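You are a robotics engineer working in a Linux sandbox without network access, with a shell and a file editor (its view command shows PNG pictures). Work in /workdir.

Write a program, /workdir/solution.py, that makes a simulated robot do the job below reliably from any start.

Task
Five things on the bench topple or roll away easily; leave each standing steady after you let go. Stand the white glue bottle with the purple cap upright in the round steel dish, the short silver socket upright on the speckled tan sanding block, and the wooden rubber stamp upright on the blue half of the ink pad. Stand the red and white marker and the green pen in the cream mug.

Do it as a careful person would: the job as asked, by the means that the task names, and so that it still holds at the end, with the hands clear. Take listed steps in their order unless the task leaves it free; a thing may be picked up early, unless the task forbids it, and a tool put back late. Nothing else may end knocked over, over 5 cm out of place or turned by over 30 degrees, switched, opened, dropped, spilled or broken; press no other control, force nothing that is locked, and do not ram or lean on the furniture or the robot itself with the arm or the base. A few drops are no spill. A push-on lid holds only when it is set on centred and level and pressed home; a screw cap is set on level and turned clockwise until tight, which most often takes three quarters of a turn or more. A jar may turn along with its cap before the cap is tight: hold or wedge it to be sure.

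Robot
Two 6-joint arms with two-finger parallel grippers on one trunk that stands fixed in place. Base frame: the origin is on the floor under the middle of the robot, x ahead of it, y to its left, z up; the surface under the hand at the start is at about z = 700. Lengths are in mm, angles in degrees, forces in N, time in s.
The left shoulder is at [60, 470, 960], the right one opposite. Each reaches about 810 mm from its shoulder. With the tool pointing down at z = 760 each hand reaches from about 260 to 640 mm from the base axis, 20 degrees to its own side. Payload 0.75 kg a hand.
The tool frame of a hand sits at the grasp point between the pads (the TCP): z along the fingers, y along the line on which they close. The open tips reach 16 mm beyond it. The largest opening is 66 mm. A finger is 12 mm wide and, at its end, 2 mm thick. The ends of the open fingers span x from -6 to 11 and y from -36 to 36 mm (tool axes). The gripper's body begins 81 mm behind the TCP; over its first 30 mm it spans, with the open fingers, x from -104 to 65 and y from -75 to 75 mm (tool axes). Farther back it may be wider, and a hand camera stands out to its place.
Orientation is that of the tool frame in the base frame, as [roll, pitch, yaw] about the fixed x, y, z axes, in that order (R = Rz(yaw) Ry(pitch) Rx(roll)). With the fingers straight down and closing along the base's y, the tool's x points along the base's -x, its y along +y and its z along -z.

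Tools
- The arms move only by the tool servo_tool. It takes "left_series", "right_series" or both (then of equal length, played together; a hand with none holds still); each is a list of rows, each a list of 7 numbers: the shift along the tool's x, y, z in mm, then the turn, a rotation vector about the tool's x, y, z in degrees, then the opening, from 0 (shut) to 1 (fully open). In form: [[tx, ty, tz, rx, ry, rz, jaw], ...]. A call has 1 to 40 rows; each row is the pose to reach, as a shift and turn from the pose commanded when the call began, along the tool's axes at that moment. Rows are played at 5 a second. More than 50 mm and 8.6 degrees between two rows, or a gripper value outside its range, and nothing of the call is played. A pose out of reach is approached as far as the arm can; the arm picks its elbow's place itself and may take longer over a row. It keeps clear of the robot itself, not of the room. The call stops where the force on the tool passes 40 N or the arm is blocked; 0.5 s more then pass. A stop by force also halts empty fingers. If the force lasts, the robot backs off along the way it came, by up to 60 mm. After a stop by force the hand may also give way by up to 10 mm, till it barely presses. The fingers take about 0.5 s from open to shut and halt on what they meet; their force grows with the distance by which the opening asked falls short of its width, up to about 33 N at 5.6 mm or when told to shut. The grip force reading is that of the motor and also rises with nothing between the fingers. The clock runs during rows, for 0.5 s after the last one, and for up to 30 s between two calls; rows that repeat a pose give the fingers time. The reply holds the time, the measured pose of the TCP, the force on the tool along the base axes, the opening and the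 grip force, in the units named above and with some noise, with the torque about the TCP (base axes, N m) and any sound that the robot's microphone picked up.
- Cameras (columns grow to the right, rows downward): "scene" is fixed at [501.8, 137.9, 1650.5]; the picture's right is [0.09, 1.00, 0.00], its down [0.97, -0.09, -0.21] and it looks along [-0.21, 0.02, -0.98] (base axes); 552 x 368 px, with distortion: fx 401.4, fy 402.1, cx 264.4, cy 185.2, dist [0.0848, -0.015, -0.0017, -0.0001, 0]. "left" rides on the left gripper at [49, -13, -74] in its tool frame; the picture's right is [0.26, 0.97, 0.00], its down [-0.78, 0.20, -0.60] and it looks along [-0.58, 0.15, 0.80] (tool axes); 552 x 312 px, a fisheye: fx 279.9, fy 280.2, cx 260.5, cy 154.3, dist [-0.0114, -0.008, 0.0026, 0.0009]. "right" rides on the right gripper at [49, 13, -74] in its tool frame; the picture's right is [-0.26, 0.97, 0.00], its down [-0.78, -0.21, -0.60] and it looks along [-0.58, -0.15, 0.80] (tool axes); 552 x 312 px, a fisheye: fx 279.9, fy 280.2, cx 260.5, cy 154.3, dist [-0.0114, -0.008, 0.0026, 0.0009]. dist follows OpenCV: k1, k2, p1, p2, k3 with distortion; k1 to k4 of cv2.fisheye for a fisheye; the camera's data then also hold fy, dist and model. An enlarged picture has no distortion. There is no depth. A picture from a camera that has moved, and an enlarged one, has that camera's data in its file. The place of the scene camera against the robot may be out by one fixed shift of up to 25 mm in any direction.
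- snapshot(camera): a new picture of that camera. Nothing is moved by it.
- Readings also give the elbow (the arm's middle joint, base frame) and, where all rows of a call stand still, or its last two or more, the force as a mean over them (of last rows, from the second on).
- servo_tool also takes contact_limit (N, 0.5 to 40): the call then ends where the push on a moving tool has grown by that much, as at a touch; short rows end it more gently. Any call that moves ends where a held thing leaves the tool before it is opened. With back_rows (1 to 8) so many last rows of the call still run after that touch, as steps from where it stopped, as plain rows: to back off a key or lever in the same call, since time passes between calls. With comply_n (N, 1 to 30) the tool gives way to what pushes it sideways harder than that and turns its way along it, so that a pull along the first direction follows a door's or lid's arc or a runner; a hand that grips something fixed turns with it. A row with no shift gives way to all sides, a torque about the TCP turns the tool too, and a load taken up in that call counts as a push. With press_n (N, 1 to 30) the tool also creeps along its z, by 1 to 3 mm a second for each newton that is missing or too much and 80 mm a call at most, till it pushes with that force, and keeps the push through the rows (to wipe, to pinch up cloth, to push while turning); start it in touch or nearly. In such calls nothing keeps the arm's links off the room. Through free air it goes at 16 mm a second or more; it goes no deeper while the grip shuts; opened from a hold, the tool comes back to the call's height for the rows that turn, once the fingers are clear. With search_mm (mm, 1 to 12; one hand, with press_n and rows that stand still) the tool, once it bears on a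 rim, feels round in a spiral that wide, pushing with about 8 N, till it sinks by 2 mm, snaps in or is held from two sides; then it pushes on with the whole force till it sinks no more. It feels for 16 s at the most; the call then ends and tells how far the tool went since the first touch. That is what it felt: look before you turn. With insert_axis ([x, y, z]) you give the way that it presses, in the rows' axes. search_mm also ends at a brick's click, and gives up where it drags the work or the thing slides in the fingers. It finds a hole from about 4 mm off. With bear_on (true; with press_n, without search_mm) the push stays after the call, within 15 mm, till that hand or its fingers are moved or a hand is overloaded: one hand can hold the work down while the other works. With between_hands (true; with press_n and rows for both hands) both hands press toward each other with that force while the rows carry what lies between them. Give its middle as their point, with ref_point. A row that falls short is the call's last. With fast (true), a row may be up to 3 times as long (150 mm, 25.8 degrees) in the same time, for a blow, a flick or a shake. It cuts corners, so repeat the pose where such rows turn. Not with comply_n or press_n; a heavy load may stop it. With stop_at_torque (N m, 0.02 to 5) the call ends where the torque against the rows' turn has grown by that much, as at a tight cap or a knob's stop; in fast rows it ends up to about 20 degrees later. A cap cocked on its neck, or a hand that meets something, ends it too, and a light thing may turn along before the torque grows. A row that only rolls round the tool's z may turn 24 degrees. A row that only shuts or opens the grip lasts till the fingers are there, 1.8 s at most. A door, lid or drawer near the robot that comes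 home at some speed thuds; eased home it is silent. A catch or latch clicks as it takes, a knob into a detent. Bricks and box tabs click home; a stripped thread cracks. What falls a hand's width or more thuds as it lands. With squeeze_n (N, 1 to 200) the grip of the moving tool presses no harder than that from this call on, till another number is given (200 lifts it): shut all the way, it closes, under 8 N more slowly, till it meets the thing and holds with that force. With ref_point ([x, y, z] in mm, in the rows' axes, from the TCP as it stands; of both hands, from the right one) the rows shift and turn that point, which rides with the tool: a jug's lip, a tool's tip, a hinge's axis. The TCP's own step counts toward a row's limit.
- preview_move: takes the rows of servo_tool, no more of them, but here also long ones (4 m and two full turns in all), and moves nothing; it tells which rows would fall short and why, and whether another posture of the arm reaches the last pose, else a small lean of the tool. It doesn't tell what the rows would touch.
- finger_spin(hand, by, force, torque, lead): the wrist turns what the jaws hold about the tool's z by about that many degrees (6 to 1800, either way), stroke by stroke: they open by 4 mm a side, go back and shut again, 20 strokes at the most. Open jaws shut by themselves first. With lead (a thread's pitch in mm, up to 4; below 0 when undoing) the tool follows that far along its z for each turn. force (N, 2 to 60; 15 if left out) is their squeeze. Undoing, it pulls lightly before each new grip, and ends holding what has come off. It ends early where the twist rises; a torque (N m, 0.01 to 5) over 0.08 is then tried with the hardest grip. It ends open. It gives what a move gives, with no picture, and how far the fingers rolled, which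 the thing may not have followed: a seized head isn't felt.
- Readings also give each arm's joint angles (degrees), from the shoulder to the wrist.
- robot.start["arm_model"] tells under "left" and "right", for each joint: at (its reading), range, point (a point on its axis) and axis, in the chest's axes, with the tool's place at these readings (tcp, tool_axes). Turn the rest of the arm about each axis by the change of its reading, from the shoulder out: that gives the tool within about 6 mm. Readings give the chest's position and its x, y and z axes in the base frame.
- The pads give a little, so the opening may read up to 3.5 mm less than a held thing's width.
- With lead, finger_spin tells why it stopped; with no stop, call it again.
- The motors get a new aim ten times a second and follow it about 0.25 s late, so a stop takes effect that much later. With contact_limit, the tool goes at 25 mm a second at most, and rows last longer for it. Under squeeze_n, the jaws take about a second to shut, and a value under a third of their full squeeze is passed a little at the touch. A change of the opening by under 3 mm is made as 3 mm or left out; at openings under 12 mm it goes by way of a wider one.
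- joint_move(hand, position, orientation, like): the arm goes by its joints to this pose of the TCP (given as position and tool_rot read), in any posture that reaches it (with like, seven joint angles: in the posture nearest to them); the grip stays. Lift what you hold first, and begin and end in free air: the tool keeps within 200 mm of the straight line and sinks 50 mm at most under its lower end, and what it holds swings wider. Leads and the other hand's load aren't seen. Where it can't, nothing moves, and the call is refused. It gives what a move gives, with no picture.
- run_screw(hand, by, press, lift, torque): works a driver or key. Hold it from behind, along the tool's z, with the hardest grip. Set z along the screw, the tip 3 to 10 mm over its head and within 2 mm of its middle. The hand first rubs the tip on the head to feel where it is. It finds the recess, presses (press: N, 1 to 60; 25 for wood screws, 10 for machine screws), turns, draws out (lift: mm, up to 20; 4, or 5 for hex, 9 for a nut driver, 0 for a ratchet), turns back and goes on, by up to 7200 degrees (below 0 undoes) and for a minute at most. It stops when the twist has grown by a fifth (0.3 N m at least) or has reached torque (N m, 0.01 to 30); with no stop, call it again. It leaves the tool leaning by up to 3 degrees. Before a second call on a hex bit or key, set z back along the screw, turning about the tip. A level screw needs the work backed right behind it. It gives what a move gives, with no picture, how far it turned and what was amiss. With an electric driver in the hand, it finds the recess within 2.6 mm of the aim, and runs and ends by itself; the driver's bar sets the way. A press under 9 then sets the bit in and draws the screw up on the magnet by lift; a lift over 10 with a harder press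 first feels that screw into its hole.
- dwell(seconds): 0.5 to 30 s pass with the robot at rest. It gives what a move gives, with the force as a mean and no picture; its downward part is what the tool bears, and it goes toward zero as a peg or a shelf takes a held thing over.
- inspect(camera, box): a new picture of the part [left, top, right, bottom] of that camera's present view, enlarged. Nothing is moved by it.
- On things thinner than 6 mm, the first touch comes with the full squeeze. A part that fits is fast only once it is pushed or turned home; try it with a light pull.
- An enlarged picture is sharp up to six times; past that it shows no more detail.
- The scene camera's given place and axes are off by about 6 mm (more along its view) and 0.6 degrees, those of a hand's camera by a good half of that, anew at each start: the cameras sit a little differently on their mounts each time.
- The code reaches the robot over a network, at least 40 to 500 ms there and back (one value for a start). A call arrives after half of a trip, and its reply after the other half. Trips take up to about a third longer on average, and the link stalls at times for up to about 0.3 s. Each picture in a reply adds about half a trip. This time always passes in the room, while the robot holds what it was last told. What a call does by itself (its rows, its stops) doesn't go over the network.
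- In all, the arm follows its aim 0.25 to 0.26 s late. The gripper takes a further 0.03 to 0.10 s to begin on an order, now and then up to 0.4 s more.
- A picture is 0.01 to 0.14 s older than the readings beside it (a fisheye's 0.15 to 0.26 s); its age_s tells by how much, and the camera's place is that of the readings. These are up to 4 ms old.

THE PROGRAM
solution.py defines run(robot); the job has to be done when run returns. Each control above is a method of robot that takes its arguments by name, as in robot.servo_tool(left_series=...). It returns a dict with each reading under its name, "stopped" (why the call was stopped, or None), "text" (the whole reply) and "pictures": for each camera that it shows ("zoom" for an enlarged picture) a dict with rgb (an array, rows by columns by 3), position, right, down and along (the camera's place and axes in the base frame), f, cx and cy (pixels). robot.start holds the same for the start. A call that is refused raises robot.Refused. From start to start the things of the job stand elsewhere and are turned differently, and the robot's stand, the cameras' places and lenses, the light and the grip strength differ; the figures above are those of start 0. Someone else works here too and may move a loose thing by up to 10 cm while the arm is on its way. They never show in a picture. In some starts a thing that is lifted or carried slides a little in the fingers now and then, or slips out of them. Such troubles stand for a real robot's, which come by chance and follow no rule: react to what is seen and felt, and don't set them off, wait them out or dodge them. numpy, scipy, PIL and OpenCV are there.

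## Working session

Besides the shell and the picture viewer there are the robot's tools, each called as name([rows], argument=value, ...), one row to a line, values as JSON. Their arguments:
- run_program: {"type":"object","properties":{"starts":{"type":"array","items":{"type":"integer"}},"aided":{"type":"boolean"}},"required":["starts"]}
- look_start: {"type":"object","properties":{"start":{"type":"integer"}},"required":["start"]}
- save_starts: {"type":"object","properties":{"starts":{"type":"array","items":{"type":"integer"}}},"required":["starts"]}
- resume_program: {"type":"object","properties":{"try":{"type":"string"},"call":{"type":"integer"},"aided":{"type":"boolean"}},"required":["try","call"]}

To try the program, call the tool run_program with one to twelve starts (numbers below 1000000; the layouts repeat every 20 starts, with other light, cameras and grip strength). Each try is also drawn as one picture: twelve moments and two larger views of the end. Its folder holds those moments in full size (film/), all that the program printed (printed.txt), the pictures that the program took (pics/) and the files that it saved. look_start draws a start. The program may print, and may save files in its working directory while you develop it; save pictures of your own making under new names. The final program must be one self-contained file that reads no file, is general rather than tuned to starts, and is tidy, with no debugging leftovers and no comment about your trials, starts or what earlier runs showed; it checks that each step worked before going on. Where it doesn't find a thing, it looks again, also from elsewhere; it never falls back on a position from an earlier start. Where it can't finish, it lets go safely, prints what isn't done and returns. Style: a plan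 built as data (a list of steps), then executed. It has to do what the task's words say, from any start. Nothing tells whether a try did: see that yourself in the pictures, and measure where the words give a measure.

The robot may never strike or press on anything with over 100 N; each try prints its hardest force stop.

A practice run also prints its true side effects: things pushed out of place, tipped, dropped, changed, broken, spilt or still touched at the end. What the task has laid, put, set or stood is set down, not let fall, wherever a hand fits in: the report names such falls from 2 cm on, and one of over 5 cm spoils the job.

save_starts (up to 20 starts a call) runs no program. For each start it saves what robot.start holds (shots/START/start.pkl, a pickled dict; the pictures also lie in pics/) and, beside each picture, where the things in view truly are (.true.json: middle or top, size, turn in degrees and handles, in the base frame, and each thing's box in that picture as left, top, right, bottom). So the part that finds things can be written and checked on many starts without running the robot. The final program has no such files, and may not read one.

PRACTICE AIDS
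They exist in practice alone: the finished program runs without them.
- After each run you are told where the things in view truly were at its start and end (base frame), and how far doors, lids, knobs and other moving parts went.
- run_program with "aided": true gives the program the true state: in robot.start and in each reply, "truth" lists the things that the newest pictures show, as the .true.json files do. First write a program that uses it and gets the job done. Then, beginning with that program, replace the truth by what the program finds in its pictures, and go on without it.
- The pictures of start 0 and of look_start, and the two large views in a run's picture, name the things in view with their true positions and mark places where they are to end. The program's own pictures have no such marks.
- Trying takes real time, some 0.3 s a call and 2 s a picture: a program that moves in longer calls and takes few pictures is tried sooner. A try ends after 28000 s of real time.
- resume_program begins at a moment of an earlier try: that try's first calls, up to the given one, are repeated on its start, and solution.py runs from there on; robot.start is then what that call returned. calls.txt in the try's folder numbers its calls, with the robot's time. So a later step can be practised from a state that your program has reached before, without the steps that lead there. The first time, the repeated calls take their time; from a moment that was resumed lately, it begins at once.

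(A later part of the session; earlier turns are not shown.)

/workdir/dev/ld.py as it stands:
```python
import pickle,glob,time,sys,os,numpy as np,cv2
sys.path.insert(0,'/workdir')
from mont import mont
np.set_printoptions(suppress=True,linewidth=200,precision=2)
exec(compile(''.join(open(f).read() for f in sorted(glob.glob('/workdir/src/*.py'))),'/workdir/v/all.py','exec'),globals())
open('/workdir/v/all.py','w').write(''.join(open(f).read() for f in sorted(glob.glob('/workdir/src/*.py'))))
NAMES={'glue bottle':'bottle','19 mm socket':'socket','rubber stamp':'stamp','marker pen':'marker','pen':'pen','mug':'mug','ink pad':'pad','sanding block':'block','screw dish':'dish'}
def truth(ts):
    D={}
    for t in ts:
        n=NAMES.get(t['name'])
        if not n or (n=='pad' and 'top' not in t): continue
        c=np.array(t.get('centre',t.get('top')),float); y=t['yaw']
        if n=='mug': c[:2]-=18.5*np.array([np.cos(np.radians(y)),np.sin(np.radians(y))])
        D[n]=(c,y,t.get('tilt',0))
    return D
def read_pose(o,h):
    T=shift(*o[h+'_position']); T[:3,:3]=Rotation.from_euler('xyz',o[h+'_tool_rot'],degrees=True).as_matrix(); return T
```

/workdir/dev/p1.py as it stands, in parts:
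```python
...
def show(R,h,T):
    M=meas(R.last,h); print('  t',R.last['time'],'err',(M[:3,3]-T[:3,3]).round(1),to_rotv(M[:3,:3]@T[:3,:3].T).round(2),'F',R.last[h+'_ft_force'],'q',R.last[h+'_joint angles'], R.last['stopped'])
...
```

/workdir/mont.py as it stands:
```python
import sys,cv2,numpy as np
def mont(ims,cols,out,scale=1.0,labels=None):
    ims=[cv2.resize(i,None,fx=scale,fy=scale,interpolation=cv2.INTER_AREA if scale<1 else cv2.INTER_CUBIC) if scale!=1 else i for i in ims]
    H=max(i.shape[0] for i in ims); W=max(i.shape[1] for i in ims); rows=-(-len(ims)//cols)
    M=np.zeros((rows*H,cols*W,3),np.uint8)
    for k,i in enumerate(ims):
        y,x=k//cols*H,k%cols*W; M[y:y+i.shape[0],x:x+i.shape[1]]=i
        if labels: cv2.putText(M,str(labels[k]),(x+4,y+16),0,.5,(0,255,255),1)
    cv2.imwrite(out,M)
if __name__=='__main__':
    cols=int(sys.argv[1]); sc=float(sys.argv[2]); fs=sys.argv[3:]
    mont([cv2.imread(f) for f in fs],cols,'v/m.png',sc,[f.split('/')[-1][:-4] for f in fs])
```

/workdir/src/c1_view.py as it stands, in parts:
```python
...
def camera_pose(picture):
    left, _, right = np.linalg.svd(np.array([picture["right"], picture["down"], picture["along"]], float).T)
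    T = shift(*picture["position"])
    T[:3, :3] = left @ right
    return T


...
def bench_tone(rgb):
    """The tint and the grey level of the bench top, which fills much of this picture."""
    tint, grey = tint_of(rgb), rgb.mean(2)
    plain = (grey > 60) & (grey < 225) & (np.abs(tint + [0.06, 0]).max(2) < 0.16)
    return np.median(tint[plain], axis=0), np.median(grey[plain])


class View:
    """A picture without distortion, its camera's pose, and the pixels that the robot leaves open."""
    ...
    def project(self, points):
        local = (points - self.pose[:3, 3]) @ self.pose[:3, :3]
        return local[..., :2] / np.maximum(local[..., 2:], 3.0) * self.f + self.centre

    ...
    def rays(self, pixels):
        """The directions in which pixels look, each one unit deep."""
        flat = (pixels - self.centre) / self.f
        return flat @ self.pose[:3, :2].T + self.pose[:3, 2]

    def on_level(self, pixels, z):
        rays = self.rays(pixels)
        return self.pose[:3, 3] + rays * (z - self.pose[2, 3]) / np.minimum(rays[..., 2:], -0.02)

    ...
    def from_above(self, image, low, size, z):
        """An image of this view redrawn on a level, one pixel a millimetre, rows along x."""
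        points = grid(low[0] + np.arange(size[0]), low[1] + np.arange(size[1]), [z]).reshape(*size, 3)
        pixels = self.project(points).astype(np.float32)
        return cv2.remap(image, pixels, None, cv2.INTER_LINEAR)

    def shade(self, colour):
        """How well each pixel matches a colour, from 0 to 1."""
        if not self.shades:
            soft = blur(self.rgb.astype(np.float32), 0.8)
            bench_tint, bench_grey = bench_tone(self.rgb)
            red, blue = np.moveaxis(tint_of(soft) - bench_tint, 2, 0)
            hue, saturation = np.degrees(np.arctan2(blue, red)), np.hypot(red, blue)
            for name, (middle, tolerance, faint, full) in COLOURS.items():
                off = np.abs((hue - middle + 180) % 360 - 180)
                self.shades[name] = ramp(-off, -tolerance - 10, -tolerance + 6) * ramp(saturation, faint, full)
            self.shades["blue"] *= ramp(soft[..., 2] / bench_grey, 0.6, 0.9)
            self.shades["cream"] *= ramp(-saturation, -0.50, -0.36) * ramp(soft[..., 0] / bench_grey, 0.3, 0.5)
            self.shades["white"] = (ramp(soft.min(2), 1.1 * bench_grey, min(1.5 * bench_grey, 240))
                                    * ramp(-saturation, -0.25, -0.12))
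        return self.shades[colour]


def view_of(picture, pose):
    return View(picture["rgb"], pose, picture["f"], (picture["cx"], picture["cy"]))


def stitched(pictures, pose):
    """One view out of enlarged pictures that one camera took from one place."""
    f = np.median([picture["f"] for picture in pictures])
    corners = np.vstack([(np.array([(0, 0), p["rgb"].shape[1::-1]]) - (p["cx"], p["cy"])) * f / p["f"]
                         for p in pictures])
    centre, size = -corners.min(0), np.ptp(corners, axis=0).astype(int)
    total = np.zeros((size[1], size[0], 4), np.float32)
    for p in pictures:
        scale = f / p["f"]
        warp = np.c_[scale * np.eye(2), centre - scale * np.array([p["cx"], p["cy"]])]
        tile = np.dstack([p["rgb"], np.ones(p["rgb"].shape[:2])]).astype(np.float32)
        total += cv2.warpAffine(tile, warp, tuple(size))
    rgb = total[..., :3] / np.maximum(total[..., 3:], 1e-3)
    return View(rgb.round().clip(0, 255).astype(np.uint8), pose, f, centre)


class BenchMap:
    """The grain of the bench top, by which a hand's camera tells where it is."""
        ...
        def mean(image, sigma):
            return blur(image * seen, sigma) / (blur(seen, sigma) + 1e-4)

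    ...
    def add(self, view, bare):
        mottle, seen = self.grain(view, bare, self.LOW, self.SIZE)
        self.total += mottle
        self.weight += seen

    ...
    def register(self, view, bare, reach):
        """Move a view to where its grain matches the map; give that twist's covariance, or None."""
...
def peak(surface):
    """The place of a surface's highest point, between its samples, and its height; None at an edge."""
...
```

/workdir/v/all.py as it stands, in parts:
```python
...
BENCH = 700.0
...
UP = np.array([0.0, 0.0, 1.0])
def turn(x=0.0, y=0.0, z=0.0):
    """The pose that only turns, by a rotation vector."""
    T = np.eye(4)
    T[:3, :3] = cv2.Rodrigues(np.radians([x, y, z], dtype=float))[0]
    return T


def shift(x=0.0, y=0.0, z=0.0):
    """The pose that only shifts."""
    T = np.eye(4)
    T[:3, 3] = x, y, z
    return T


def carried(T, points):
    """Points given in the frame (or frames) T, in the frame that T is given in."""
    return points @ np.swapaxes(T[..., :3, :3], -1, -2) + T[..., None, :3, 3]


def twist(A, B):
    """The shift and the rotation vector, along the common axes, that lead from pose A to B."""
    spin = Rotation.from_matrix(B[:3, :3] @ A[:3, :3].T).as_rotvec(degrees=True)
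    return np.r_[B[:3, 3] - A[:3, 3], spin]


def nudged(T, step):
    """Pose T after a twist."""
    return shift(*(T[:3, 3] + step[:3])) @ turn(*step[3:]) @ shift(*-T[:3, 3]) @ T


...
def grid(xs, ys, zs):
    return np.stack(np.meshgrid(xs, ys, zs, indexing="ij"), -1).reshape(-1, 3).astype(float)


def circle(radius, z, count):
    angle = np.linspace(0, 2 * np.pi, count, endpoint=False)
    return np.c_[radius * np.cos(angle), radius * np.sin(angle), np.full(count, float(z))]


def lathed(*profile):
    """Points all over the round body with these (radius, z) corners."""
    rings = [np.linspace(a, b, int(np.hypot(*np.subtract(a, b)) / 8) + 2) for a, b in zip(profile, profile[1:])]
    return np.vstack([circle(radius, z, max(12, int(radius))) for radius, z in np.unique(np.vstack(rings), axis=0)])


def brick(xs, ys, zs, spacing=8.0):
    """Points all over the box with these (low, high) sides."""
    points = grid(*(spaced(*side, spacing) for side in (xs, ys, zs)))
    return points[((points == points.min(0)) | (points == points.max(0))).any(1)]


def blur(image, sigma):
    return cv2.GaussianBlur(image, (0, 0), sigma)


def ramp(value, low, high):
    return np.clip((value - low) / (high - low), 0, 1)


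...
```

View /workdir/v/m.png

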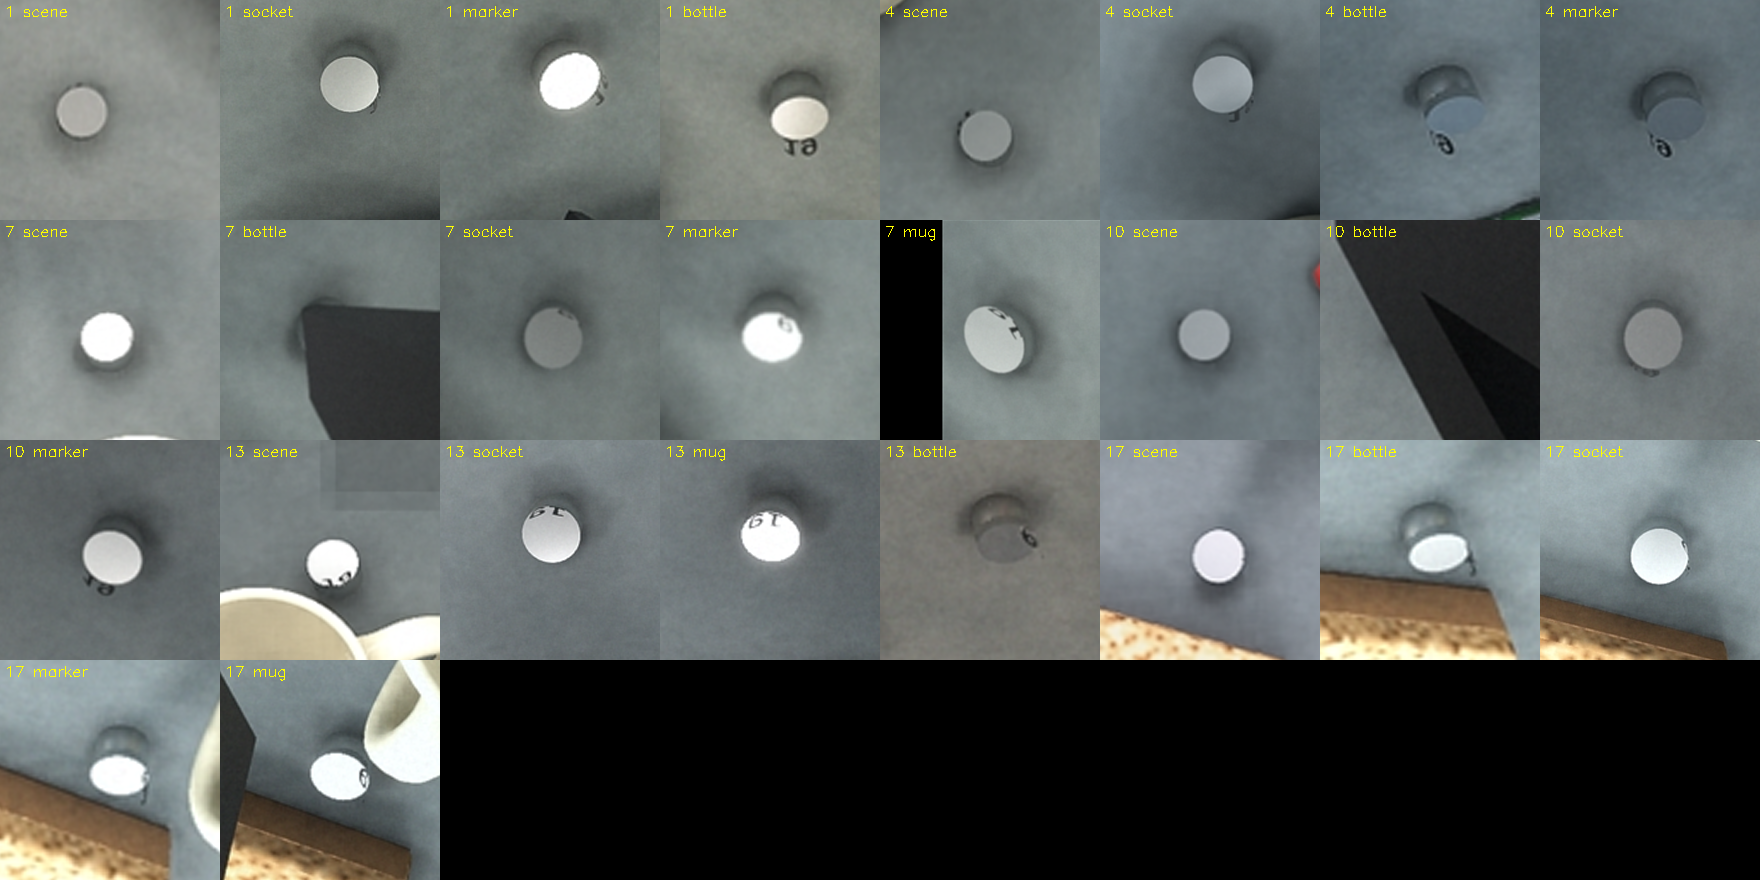

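```bash
cd /workdir && cat > src/b_things.py <<'E'
# ------------------------------------------------------------------------------------ things

@dataclass
class Kind:
    """A thing in its own frame: it stands on the origin, with z up."""

    parts: list             # (colour or None, points of a convex part); the first colour is sought
    rings: tuple = ()       # (radius, z) of round edges, by which bare steel is found
    period: float = 360.0   # the turn about z after which it looks the same; 0 if it is round
    lying: tuple = ()       # the poses in which it may lie on a level through the origin
    stands: bool = True     # whether it stands by itself
    grips: tuple = ()       # heights at which the fingers may take it
    width: float = 0.0      # its width there
    lowest_tip: float = 0.0  # when it stands, the fingertips stay this far above its foot
    load: float = 0.0       # its mass in kg
    seat: float = 0.0       # the height of the surface that it offers to other things

    def __post_init__(self):
        self.cloud = np.vstack([points for _, points in self.parts])
        self.rests = [np.eye(4)] * self.stands + list(self.lying)


def laid(axis_height, length, lean=0.0):
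    """The pose of a thing that lies on its side, with the middle of its axis over the origin."""
    return shift(z=axis_height) @ turn(x=90 - lean) @ shift(z=-length / 2)


OVAL = np.array([1.0, 0.636, 1.0])
KINDS = {
    "pad": Kind([("blue", brick((-48, 48), (-29, 29), (13, 14))),
                 ("dark", brick((-55, 55), (36, 108), (0, 8))),
                 (None, brick((-55, 55), (-36, 36), (0, 12)))], seat=14),
    "block": Kind([("wood", brick((-55, 55), (-31, 31), (0, 30)))], period=180, seat=30),
    "mug": Kind([("cream", lathed((37, 0), (39, 4), (39, 95))),
                 ("cream", brick((38, 72), (-7, 7), (78, 85))),
                 ("cream", brick((69, 76), (-7, 7), (40, 78))),
                 ("cream", brick((38, 66), (-7, 7), (22, 32)))], seat=10),
    "dish": Kind([(None, lathed((62, 0), (75, 42)))], rings=((73.5, 42), (60, 14)), period=0, seat=14),
    "bottle": Kind([("purple", lathed((15, 126), (15, 148))),
                    ("purple", lathed((8, 148), (3.5, 175))),
                    ("white", lathed((33, 85), (33, 105), (20, 122)) * OVAL),
                    (None, lathed((31, 0), (33, 5), (33, 85)) * OVAL)],
                   period=180, lying=(laid(21, 175),), grips=(137,), width=30, lowest_tip=127, load=0.25),
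    "stamp": Kind([("wood", lathed((3, 46), (13, 52), (16, 61), (13, 71), (6, 76.5), (1, 78))),
                   ("wood", lathed((8, 20), (7, 46))),
                   ("wood", brick((-31, 31), (-16, 16), (8, 20))),
                   (None, brick((-30, 30), (-15, 15), (0, 8)))],
                  period=180, lying=(laid(16, 78),), grips=(61,), width=32, lowest_tip=40, load=0.05, seat=0),
    "marker": Kind([("red", lathed((9, 90), (9, 128), (6, 135))),
                    ("red", lathed((8, 0), (8.5, 9))),
                    ("white", lathed((8.5, 9), (8.5, 90)))],
                   lying=(laid(9, 135),), stands=False, grips=(110, 25), width=18, load=0.02),
    "pen": Kind([("green", lathed((5, 45), (5, 130))),
                 ("dark", lathed((4.5, 16), (5, 45))),
                 (None, lathed((0.5, 0), (4, 16))),
                 (None, lathed((3, 130), (3, 142)))],
                lying=(laid(5, 142),), stands=False, grips=(116, 28), width=10, load=0.01),
    "socket": Kind([(None, lathed((13, 0), (13, 28)))], rings=((9.3, 10),), period=0,
                   grips=(17,), width=24, lowest_tip=7, load=0.07),
}


E
cat > src/c2_find.py <<'E'
def probes(view, kind, pose):
    """For each colour of a thing at this pose, points that the view shows on it and just beside it."""
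    clouds = [carried(pose, points) for _, points in kind.parts]
    pixels = [view.project(cloud) for cloud in clouds]
    depth = max(view.depth(np.vstack(clouds)).mean(), 40.0)
    low, high = np.vstack(pixels).min(0), np.vstack(pixels).max(0)
    scale = min(1.2 * depth / view.f, 200 / (high - low).max())
    low = low - 7 / scale
    labels = np.full(((high - low) * scale + 8).astype(int)[::-1], -1.0, np.float32)
    for i in np.argsort([-np.linalg.norm(cloud.mean(0) - view.pose[:3, 3]) for cloud in clouds]):
        hull = cv2.convexHull(((pixels[i] - low) * scale * 16).astype(np.int32))
        cv2.fillConvexPoly(labels, hull, int(i), shift=4)
    colours = np.array([colour or "" for colour, _ in kind.parts] + ["beside"])[labels.astype(int)]
    found = []
    for colour in dict.fromkeys(colour for colour, _ in kind.parts if colour):
        on = (colours == colour).astype(np.uint8)
        beside = (cv2.dilate(on, np.ones((9, 9))) > on) & (colours != "")
        deep = max(np.mean([view.depth(c).mean() for c, part in zip(clouds, kind.parts) if part[0] == colour]), 20)
        sets = []
        for mask in (on > cv2.erode(on, np.ones((13, 13))), beside):
            spots = np.argwhere(mask)[:, ::-1]
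            spots = spots[np.unique(np.arange(350) * 0.618034 % 1 * len(spots) // 1).astype(int)] if len(spots) else spots
            sets.append(view.pose[:3, 3] + deep * view.rays(spots / scale + low))
        found.append((colour, *sets))
    return found


def colour_scores(view, usable, kind, pose, shifts):
    """How well a thing's colours fit at each of these level shifts, and how much of it would show."""
    scores, shown = [], []
    for colour, *sets in probes(view, kind, pose):
        means = []
        for points in sets:
            if len(points) == 0:
                means.append(np.zeros((2, len(shifts))))
                continue
            pixels = view.project(points + shifts[:, None]).astype(np.float32)
            counts = cv2.remap(usable, pixels, None, cv2.INTER_NEAREST)
            match = cv2.remap(view.shade(colour), pixels, None, cv2.INTER_LINEAR)
            share = counts.mean(1)
            means.append(((match * counts).mean(1) / np.maximum(share, 0.5), share))
        scores.append(means[0][0] - means[1][0])
        shown.append(means[0][1])
    return np.average(scores, axis=0, weights=[2.5, 1][:len(scores)]), shown[0]


def ring_scores(view, usable, kind, low, size, z):
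    """How well a thing's round edges fit at each place of a level, and how much of them would show."""
    scores, shown = [], []
    grey = np.log(view.rgb.mean(2, dtype=np.float32) + 10)
    for radius, height in kind.rings:
        pad = int(radius) + 4
        frame = low - pad, np.add(size, 2 * pad), z + height
        level = blur(view.from_above(blur(grey, 0.3 * view.f / (view.pose[2, 3] - z + 40)), *frame), 0.6)
        counts = cv2.erode(view.from_above(usable, *frame), np.ones((5, 5))).astype(np.float32)
        slope = (cv2.Sobel(level, -1, 0, 1) + 1j * cv2.Sobel(level, -1, 1, 0)) / 8
        edge = counts * slope ** 2 / (np.abs(slope) ** 2 + 0.015 ** 2)
        offset = np.add.outer(np.arange(-pad, pad + 1), 1j * np.arange(-pad, pad + 1))
        band = np.exp(-0.5 * (np.abs(offset) - radius) ** 2)
        radial = band * np.exp(2j * np.angle(offset)) / band.sum()
        share = cv2.filter2D(counts, -1, band / band.sum())[pad:-pad, pad:-pad]
        fit = sum(cv2.filter2D(np.float32(part(edge)), -1, part(radial)) for part in (np.real, np.imag))
        scores.append(fit[pad:-pad, pad:-pad] / np.maximum(share, 0.5))
        shown.append(share)
    return np.mean(scores, axis=0), np.mean(shown, axis=0)


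@dataclass
class Sighting:
    pose: np.ndarray
    score: float    # 1 for a perfect fit
    shown: float    # the share of the thing that is open to the view


def spun(pose, kind, angle):
    """A thing's pose after a turn about the upright through its middle."""
    middle = carried(pose, kind.cloud).mean(0) if pose[2, 2] < 0.99 else pose[:3, 3]
    return shift(*middle) @ turn(z=angle) @ shift(*-middle) @ pose


def best_near(view, usable, kind, pose, step, angles):
    """The best fit among some turns of a pose and a square of shifts round it."""
    shifts = grid(*[step * np.arange(-4, 5)] * 2, [0])
    best = Sighting(pose, -9.0, 0.0)
    for angle in angles:
        turned = spun(pose, kind, angle)
        scores, shown = colour_scores(view, usable, kind, turned, shifts)
        k = np.argmax(scores - 1e-4 * np.linalg.norm(shifts, axis=1))
        if scores[k] > best.score:
            best = Sighting(shift(*shifts[k]) @ turned, scores[k], shown[k])
    return best


def refit(view, usable, kind, pose):
    """The best fit of a thing within a centimetre or so of a pose."""
    if kind.rings:
        low = pose[:2, 3].round() - 12
        scores, shown = ring_scores(view, usable, kind, low, (25, 25), pose[2, 3])
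        place, score = peak(scores)
        if place is None:
            return Sighting(pose, 0.0, shown[12, 12])
        return Sighting(shift(*(low + place), pose[2, 3]), score, shown[12, 12])
    for step, angle in ((2.5, 8.0), (1.2, 4.0), (0.6, 2.0), (0.3, 1.0)):
        best = best_near(view, usable, kind, pose, step, angle * np.array([0, -1, 1, -2, 2]))
        pose = best.pose
    return best


def search(view, usable, kind, z=BENCH):
    """The best fit of a thing anywhere in a view, resting in any way on a level."""
    if kind.rings:
        scores, _ = ring_scores(view, usable, kind, BenchMap.LOW, BenchMap.SIZE, z)
        place = BenchMap.LOW + np.unravel_index(scores.argmax(), scores.shape)
        return refit(view, usable, kind, shift(*place, z))
    colour, points = kind.parts[0]
    small = cv2.resize(view.shade(colour) * usable, None, fx=0.25, fy=0.25, interpolation=cv2.INTER_AREA)
    sigma = np.sort(np.ptp(points, axis=0))[1] * 0.08 * view.f / (view.pose[2, 3] - z)
    strength = blur(small, sigma) - 0.7 * blur(small, 2 * sigma)
    tops = np.argwhere((strength == cv2.dilate(strength, np.ones((9, 9)))) & (strength > 0.08))
    rough = []
    for top in sorted(tops, key=lambda top: -strength[tuple(top)])[:8]:
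        for rest in kind.rests:
            middle = carried(rest, points).mean(0)
            spot = view.on_level(top[::-1] * 4.0 + 1.5, z + middle[2])
            for angle in np.arange(0, kind.period if rest[2, 2] > 0.99 else 360, 20):
                pose = shift(*spot) @ turn(z=angle) @ shift(*-middle) @ rest
                if (spot[:2] > BenchMap.LOW).all() and (spot[:2] < BenchMap.LOW + BenchMap.SIZE).all():
                    rough.append(best_near(view, usable, kind, pose, 4.0, [0]))
    fits = [refit(view, usable, kind, fit.pose) for fit in sorted(rough, key=lambda fit: -fit.score)[:4]]
    return max(fits, key=lambda fit: fit.score, default=Sighting(np.eye(4), 0.0, 0.0))


E
python3 - <<'E'
s=open('/workdir/src/c1_view.py').read()
s=s.replace('''            self.shades["white"] =''','''            self.shades["dark"] = ramp(-soft[..., 1] / bench_grey, -0.95, -0.55)
            self.shades["white"] =''')
s=s.replace('''        tile = np.dstack([p["rgb"], np.ones(p["rgb"].shape[:2])]).astype(np.float32)
''','''        weight = np.outer(*(np.minimum(np.hanning(n + 2)[1:-1], 0.2) for n in p["rgb"].shape[:2]))[..., None]
        tile = np.dstack([p["rgb"] * weight, weight]).astype(np.float32)
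''').replace("np.maximum(total[..., 3:], 1e-3)","np.maximum(total[..., 3:], 1e-12)")
s=s.replace("            bench_tint, bench_grey = bench_tone(self.rgb)\n","            bench_tint, bench_grey = bench_tone(self.rgb)\n")
s=s.replace("        return self.shades[colour]\n","        return self.shades[colour].astype(np.float32, copy=False)\n")
open('/workdir/src/c1_view.py','w').write(s)
E
cat >> dev/ld.py <<'E'
def draw(v,im,kind,pose,col=(0,255,255)):
    for c,pts in kind.parts:
        h=cv2.convexHull((v.project(carried(pose,pts))*16).clip(-1e5,1e5).astype(np.int32)); cv2.polylines(im,[h],True,col,1,cv2.LINE_AA,4)
    for r,z in kind.rings:
        cv2.polylines(im,[(v.project(carried(pose,circle(r,z,40)))*16).clip(-1e5,1e5).astype(np.int32)],True,(0,0,255),1,cv2.LINE_AA,4)
def cropview(v,c,half,n=300):
    u=v.project(c); k=n/(2*half*v.f/v.depth(c))
    return View(cv2.warpAffine(v.rgb,np.c_[k*np.eye(2),n/2-k*u],(n,n),flags=cv2.INTER_CUBIC),v.pose,v.f*k,(v.centre-u)*k+n/2)
def shot(v,kind,pose,n=300,half=None):
    cl=carried(pose,kind.cloud); c=(cl.min(0)+cl.max(0))/2; u=v.project(cl); half=half or np.ptp(u,axis=0).max()*0.62*v.depth(c)/v.f
    w=cropview(v,v.pose[:3,3]+v.rays((u.min(0)+u.max(0))/2)*v.depth(c),half,n); im=w.rgb[:,:,::-1].copy(); draw(w,im,kind,pose); return im
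def yaw_of(T): 
    a=T[:3,0] if T[2,2]>.9 else T[:3,2]
    return np.degrees(np.arctan2(a[1],a[0]))
E
cat > t13.py <<'E'
exec(open('dev/ld.py').read())
D=pickle.load(open('v/data.pkl','rb'))
ims=[];lab=[];F={}
for s,(P,T,H) in D.items():
    V=stitched(P,camera_pose(P[0])); t=time.time(); F[s]={}; o=[]
    for n,k in KINDS.items():
        f=search(V,V.open,k); F[s][n]=f.pose
        mid=f.pose[:3,3] if f.pose[2,2]>.9 else carried(f.pose,np.array([[0,0,k.cloud[:,2].max()/2]]))[0]
        o.append(f"{n} {f.score:.2f} {(mid-T[n][0])[:2].round(0)}")
    print(s,' '.join(o),round(time.time()-t,1))
    for n,p,pose,h,rp,tr in H:
        v=view_of(p,pose); f=refit(v,v.open,KINDS[n],F[s][n]); print('     ',n,round(f.score,2),twist(F[s][n],f.pose)[[0,1,5]].round(1),end='')
        if s in (1,10,17): ims.append(shot(v,KINDS[n],f.pose,260)); lab.append(f'{s} {n}')
    print()
pickle.dump(F,open('v/F.pkl','wb'))
mont(ims,7,'v/m.png',1,lab)
E
python3 t13.py
```

```text
1 pad 0.79 [-17.   8.] block 0.63 [-23.  12.] mug 0.44 [-22.  10.] dish 0.76 [-23.  16.] bottle 0.75 [-16.  18.] stamp 0.74 [-20.  10.] marker 0.81 [-18.  18.] pen 0.75 [-14.  19.] socket 0.83 [-18.  16.] 6.7
      socket 0.89 [ 0.7 -0.8  0. ]      stamp 0.77 [ 0.   0.3 -8. ]      marker 0.82 [ 0.3 -0.6  0. ]      pen 0.7 [-0.3 -0.3  0. ]      mug 0.58 [4.7 4.  4. ]      block 0.64 [-2.1  0.6  3. ]      bottle 0.64 [ 0.6  3.4 -0. ]
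4 pad 0.79 [4. 7.] block 0.84 [6. 6.] mug 0.55 [5. 7.] dish 0.65 [1. 7.] bottle 0.70 [5. 3.] stamp 0.77 [7. 5.] marker 0.85 [4. 6.] pen 0.80 [1. 9.] socket 0.83 [6. 6.] 6.4
      socket 0.91 [ 0.5 -0.6  0. ]      stamp 0.77 [0.9 0.  4. ]      pen 0.69 [ 0.6 -0.3  0. ]      mug 0.63 [ 2.8 -0.7  0. ]      block 0.78 [1.2 0.6 1. ]      bottle 0.73 [ 2.2  5.9 -6. ]      marker 0.85 [ 0.3 -0.9  0. ]
7 pad 0.78 [  8. -11.] block 0.82 [ 7. -8.] mug 0.48 [ 7. -7.] dish 0.67 [ 8. -6.] bottle 0.66 [  9. -12.] stamp 0.82 [  7. -10.] marker 0.83 [  9. -10.] pen 0.79 [  3. -10.] socket 0.93 [ 10. -12.] 6.5
      stamp 0.87 [-1.3  0.   4. ]      bottle 0.75 [4.  3.4 8. ]      socket 0.8 [1.1 1.9 0. ]      marker 0.84 [0.3 0.  0. ]      pen 0.63 [ 2.2 -1.2 -1. ]      mug 0.67 [ 2.2 -3.4 -3. ]      block 0.75 [-2.5 -3.7  0. ]
10 pad 0.80 [3. 9.] block 0.84 [ 3. 12.] mug 0.69 [ 4. 11.] dish 0.69 [ 1. 17.] bottle 0.72 [6. 9.] stamp 0.83 [ 3. 10.] marker 0.82 [ 6. 12.] pen 0.79 [ 0. 12.] socket 0.88 [ 6. 11.] 6.1
      stamp 0.66 [ 2.5 -2.5  2. ]      bottle 0.72 [ 3.4  3.1 -6. ]      socket 0.86 [0.4 0.7 0. ]      marker 0.81 [ 1.2  0.9 -1. ]      pen 0.67 [ 0.9 -0.3 -0. ]      mug 0.8 [-0.3  0.   1. ]      block 0.73 [ 0.3  0.6 -2. ]
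13 pad 0.78 [ 0. 10.] block 0.71 [-7. 11.] mug 0.53 [-5. 12.] dish 0.79 [-9. 14.] bottle 0.71 [-7. 15.] stamp 0.84 [-2.  8.] marker 0.84 [-7. 16.] pen 0.73 [ 2. 19.] socket 0.82 [-3. 12.] 6.8
      socket 0.74 [-0.2 -0.3  0. ]      stamp 0.82 [ 0.3  0.3 -7. ]      marker 0.84 [ 1.4 -0.6  1. ]      pen 0.7 [0.  1.6 0. ]      mug 0.01 [ -6.2   1.7 -15. ]      block 0.68 [-1.9  0.2  4. ]      bottle 0.64 [-0.3  5.   5. ]
17 pad 0.79 [ 1. 11.] block 0.57 [ 176. -112.] mug 0.57 [ 5. 11.] dish 0.67 [ 4. 17.] bottle 0.76 [ 5. 12.] stamp 0.84 [ 0. 13.] marker 0.82 [ 7. 14.] pen 0.69 [4. 5.] socket 0.87 [ 1. 13.] 6.7
      bottle 0.67 [5.  3.4 6. ]      socket 0.89 [2.  0.6 0. ]      stamp 0.75 [-1.2 -1.2  8. ]      marker 0.78 [ 0.  -0.3  0. ]      pen 0.74 [-0.8 -1.   1. ]      mug 0.48 [-3.3  3.4 -2. ]      block 0.0 [0. 0. 0.]
```

View /workdir/v/m.png

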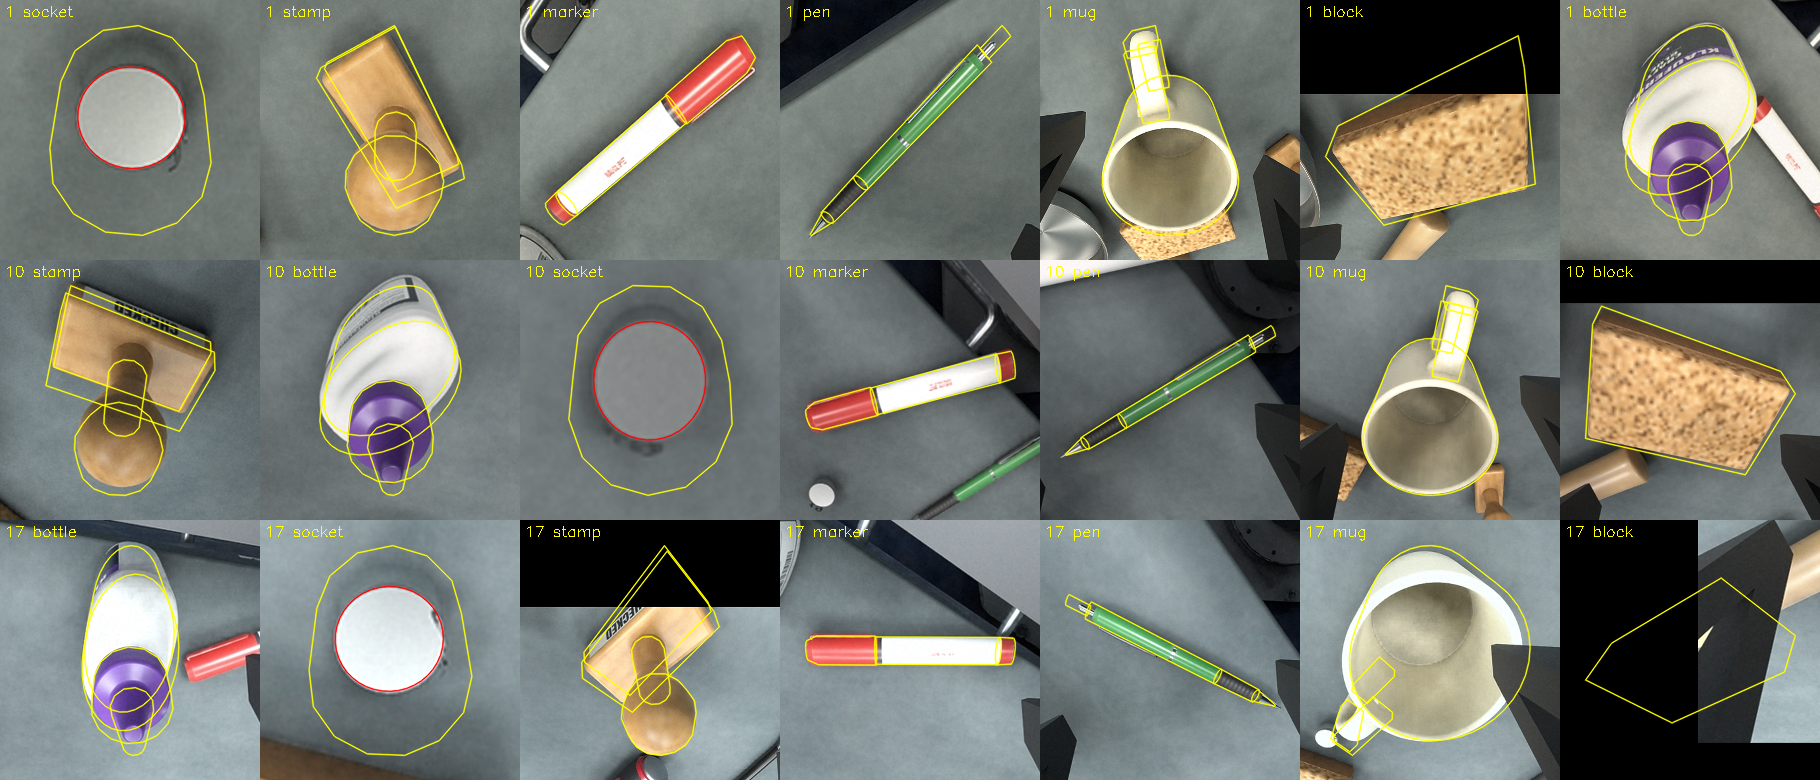

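```bash
cd /workdir && python3 - <<'E'
s=open('/workdir/src/c1_view.py').read()
s=s.replace('''            hue, saturation = np.degrees(np.arctan2(blue, red)), np.hypot(red, blue)
''','''            glare = ramp(soft.max(2), 205, 255)
            hue, saturation = np.degrees(np.arctan2(blue, red)), np.hypot(red, blue) * (1 + glare)
''')
s=s.replace('''            self.shades["dark"] =''','''            for name in ("cream", "wood"):
                nearby = cv2.dilate(blur(self.shades[name], 2.0), np.ones((self.glow, self.glow)))
                self.shades[name] = np.maximum(self.shades[name], np.minimum(glare, nearby))
            self.shades["dark"] =''').replace("self.glow","int(reach)").replace("            for name in (\"cream\", \"wood\"):","            reach = 5 + 10 * self.f / (self.pose[2, 3] - BENCH)\n            for name in (\"cream\", \"wood\"):")
open('/workdir/src/c1_view.py','w').write(s)
E
cat > t14.py <<'E'
exec(open('dev/ld.py').read())
D=pickle.load(open('v/data.pkl','rb')); F=pickle.load(open('v/F.pkl','rb'))
out={}
for s,(P,T,H) in D.items():
    V=stitched(P,camera_pose(P[0])); g=V.pose.copy()
    ns=['pad','dish','marker','socket','stamp','mug']+(['block'] if s!=17 else [])
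    def mid(n):
        p=F[s][n]; return carried(p,np.array([[0,0,{'pad':14,'dish':28,'marker':67.5,'socket':10,'stamp':35,'mug':50,'block':20}[n]]]))[0]
    px=np.array([V.project(mid(n)) for n in ns]); Z=[mid(n)[2] for n in ns]; tr=np.array([T[n][0][:2] for n in ns]); w=np.array([1,1,1,1,.6,.4,.6])[:len(ns),None]
    def res(x):
        V.pose=nudged(g,x); return np.r_[((np.array([V.on_level(p,z)[:2] for p,z in zip(px,Z)])-tr)*w/0.5).ravel(),x[:3]/20,x[3:]/.5]
    f=least_squares(res,np.zeros(6),loss='soft_l1'); res(f.x); print(s,f.x,np.abs(f.fun[:-6]).max()*.5)
    M=BenchMap(); M.add(V,V.open); HH=[]
    for n,p,pose,h,rp,trn in H:
        v=view_of(p,camera_pose(p))
        if M.register(v,v.open,70) is not None: HH.append((n,p,v.pose,h,rp,trn))
    out[s]=(P,V.pose,T,HH)
pickle.dump(out,open('v/true.pkl','wb'))
E
python3 t14.py; cat > t15.py <<'E'
exec(open('dev/ld.py').read())
D=pickle.load(open('v/true.pkl','rb'))
ims=[];lab=[]
for name,hgt,cnt in (('bottle',175,5),('stamp',78,5)):
  C=[]
  for s,(P,sp,T,H) in D.items():
    for n,p,pose,h,rp,tr in H:
        v=view_of(p,pose); c=np.r_[T[name][0][:2],700]; u=v.project(np.array([c+[0,0,hgt*.3],c+[0,0,hgt]]))
        if (u>15).all() and (u<537).all():
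            d=c+[0,0,hgt*.7]-pose[:3,3]; C.append((np.hypot(*d[:2])/abs(d[2])/np.linalg.norm(d)**.5,s,v,c))
  for _,s,v,c in sorted(C,key=lambda a:-a[0])[:cnt]:
    d=c-v.pose[:3,3]; d[2]=0; d/=np.linalg.norm(d); e=np.cross(d,UP); k=520/(hgt+20)
    X=c+((np.arange(340)-170)/k)[None,:,None]*e+(hgt+10-np.arange(520)/k)[:,None,None]*UP
    im=cv2.remap(v.rgb,v.project(X).astype(np.float32),None,cv2.INTER_CUBIC)[:,:,::-1].copy()
    for z in range(0,hgt+10,10):
        y=int((hgt+10-z)*k); cv2.putText(im,str(z),(2,y+4),0,.4,(0,255,255),1)
        for x in range(-40,41,10): cv2.circle(im,(int(170+x*k),y),1,(0,0,255) if x else (0,255,0),-1)
    ims.append(im); lab.append(f'     {s} el{np.degrees(np.arctan2(v.pose[2,3]-700-hgt*.7,np.linalg.norm((c-v.pose[:3,3])[:2]))):.0f}')
mont(ims,5,'v/m.png',1,lab)
E
python3 t15.py
```

```text
1 [ 14.42 -14.75  22.54  -0.13  -0.11   0.55] 1.2856898554055876
4 [-3.06 13.83 -4.64 -1.14  0.03 -0.1 ] 2.463946727979362
7 [-21.     7.84   7.96   0.26  -0.81  -0.17] 2.119416359827369
10 [-7.27  3.22 11.21 -0.75 -0.1  -0.31] 2.955861482913747
13 [  7.3  -10.26  16.38  -0.52   0.52   1.  ] 1.6058603111221146
17 [-0.16 -6.13 12.96 -0.45  0.04 -0.42] 0.8638865451747506
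```

View /workdir/v/m.png

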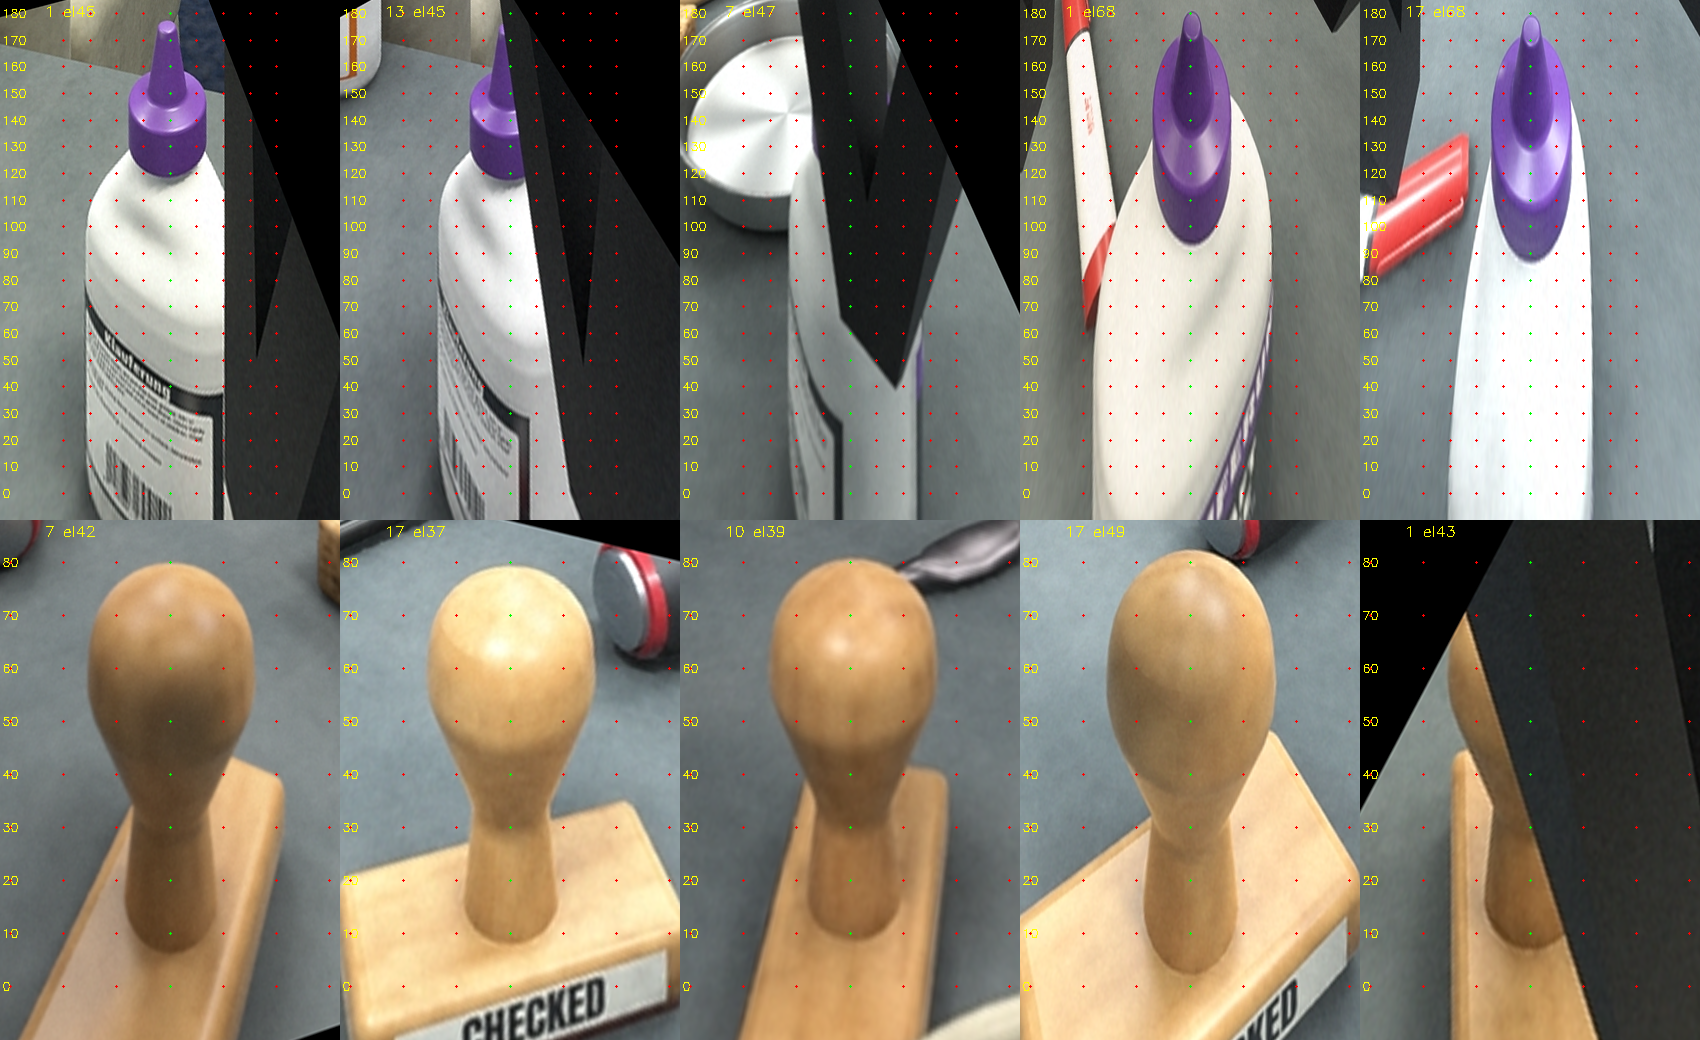

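```bash
cd /workdir && cat > t16.py <<'E'
exec(open('dev/ld.py').read())
D=pickle.load(open('v/true.pkl','rb'))
def strip(v,c,yaw,z,hx,hy,k):
    R=turn(z=yaw)[:3,:3]; X=np.r_[c[:2],z]+((np.arange(int(2*hx*k))/k-hx)[None,:,None]*R[:,0]+(np.arange(int(2*hy*k))/k-hy)[:,None,None]*R[:,1])
    im=cv2.remap(v.rgb,v.project(X).astype(np.float32),None,cv2.INTER_CUBIC)[:,:,::-1].copy()
    for x in range(-(hx//10)*10,hx,10):
        for y in range(-(hy//10)*10,hy,10): cv2.circle(im,(int((hx+x)*k),int((hy+y)*k)),1,(0,0,255) if x and y else (0,255,0),-1)
    return im
rows=[]
def hv(s,n): 
    h=[a for a in D[s][3] if a[0]==n][0]; return view_of(h[1],h[2])
def sv(s): return stitched(D[s][0],D[s][1])
S={s:sv(s) for s in (1,10,17)}
for n,z in (('marker',709),('pen',705)):
    rows.append(np.hstack([strip(hv(s,n),D[s][2][n][0],D[s][2][n][1],z,80,16,3.5) for s in (1,10,17)]))
rows.append(np.hstack([strip(S[s],D[s][2][n][0],D[s][2][n][1],z,80,hy,3.5) for s,n,z,hy in ((10,'block',730,45),(17,'block',730,45),(10,'stamp',715.5,45))]))
rows.append(np.hstack([strip(S[s],D[s][2][n][0],D[s][2][n][1],z,80,80,3.5) for s,n,z in ((10,'dish',742),(1,'dish',714),(17,'mug',795))]))
rows.append(np.hstack([strip(S[s],D[s][2]['pad'][0]+turn(z=D[s][2]['pad'][1])[:3,1]*36,D[s][2]['pad'][1]+90,714,80,60,3.5) for s in (1,10,17)]))
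cv2.imwrite('v/m.png',np.vstack(rows))
# socket disc height
for z in (6,8,10,12,14):
    e=[]
    for s,(P,sp,T,H) in D.items():
        k=Kind(KINDS['socket'].parts,rings=((9.3,z),)); c=shift(*T['socket'][0][:2],700); q=[]
        for n,p,pose,h,rp,tr in H:
            v=view_of(p,pose); f=refit(v,v.open,k,c)
            if f.score>.6: q.append(f.pose[:2,3])
        if len(q)>1: e+=list(np.linalg.norm(q-np.mean(q,0),axis=1))
    print(z,np.mean(e),len(e))
E
python3 t16.py
```

```text
6 3.1181280613608062 19
8 2.7015401419506713 19
10 2.3129608996932363 19
12 2.032170442885782 19
14 1.9232723518687824 19
```

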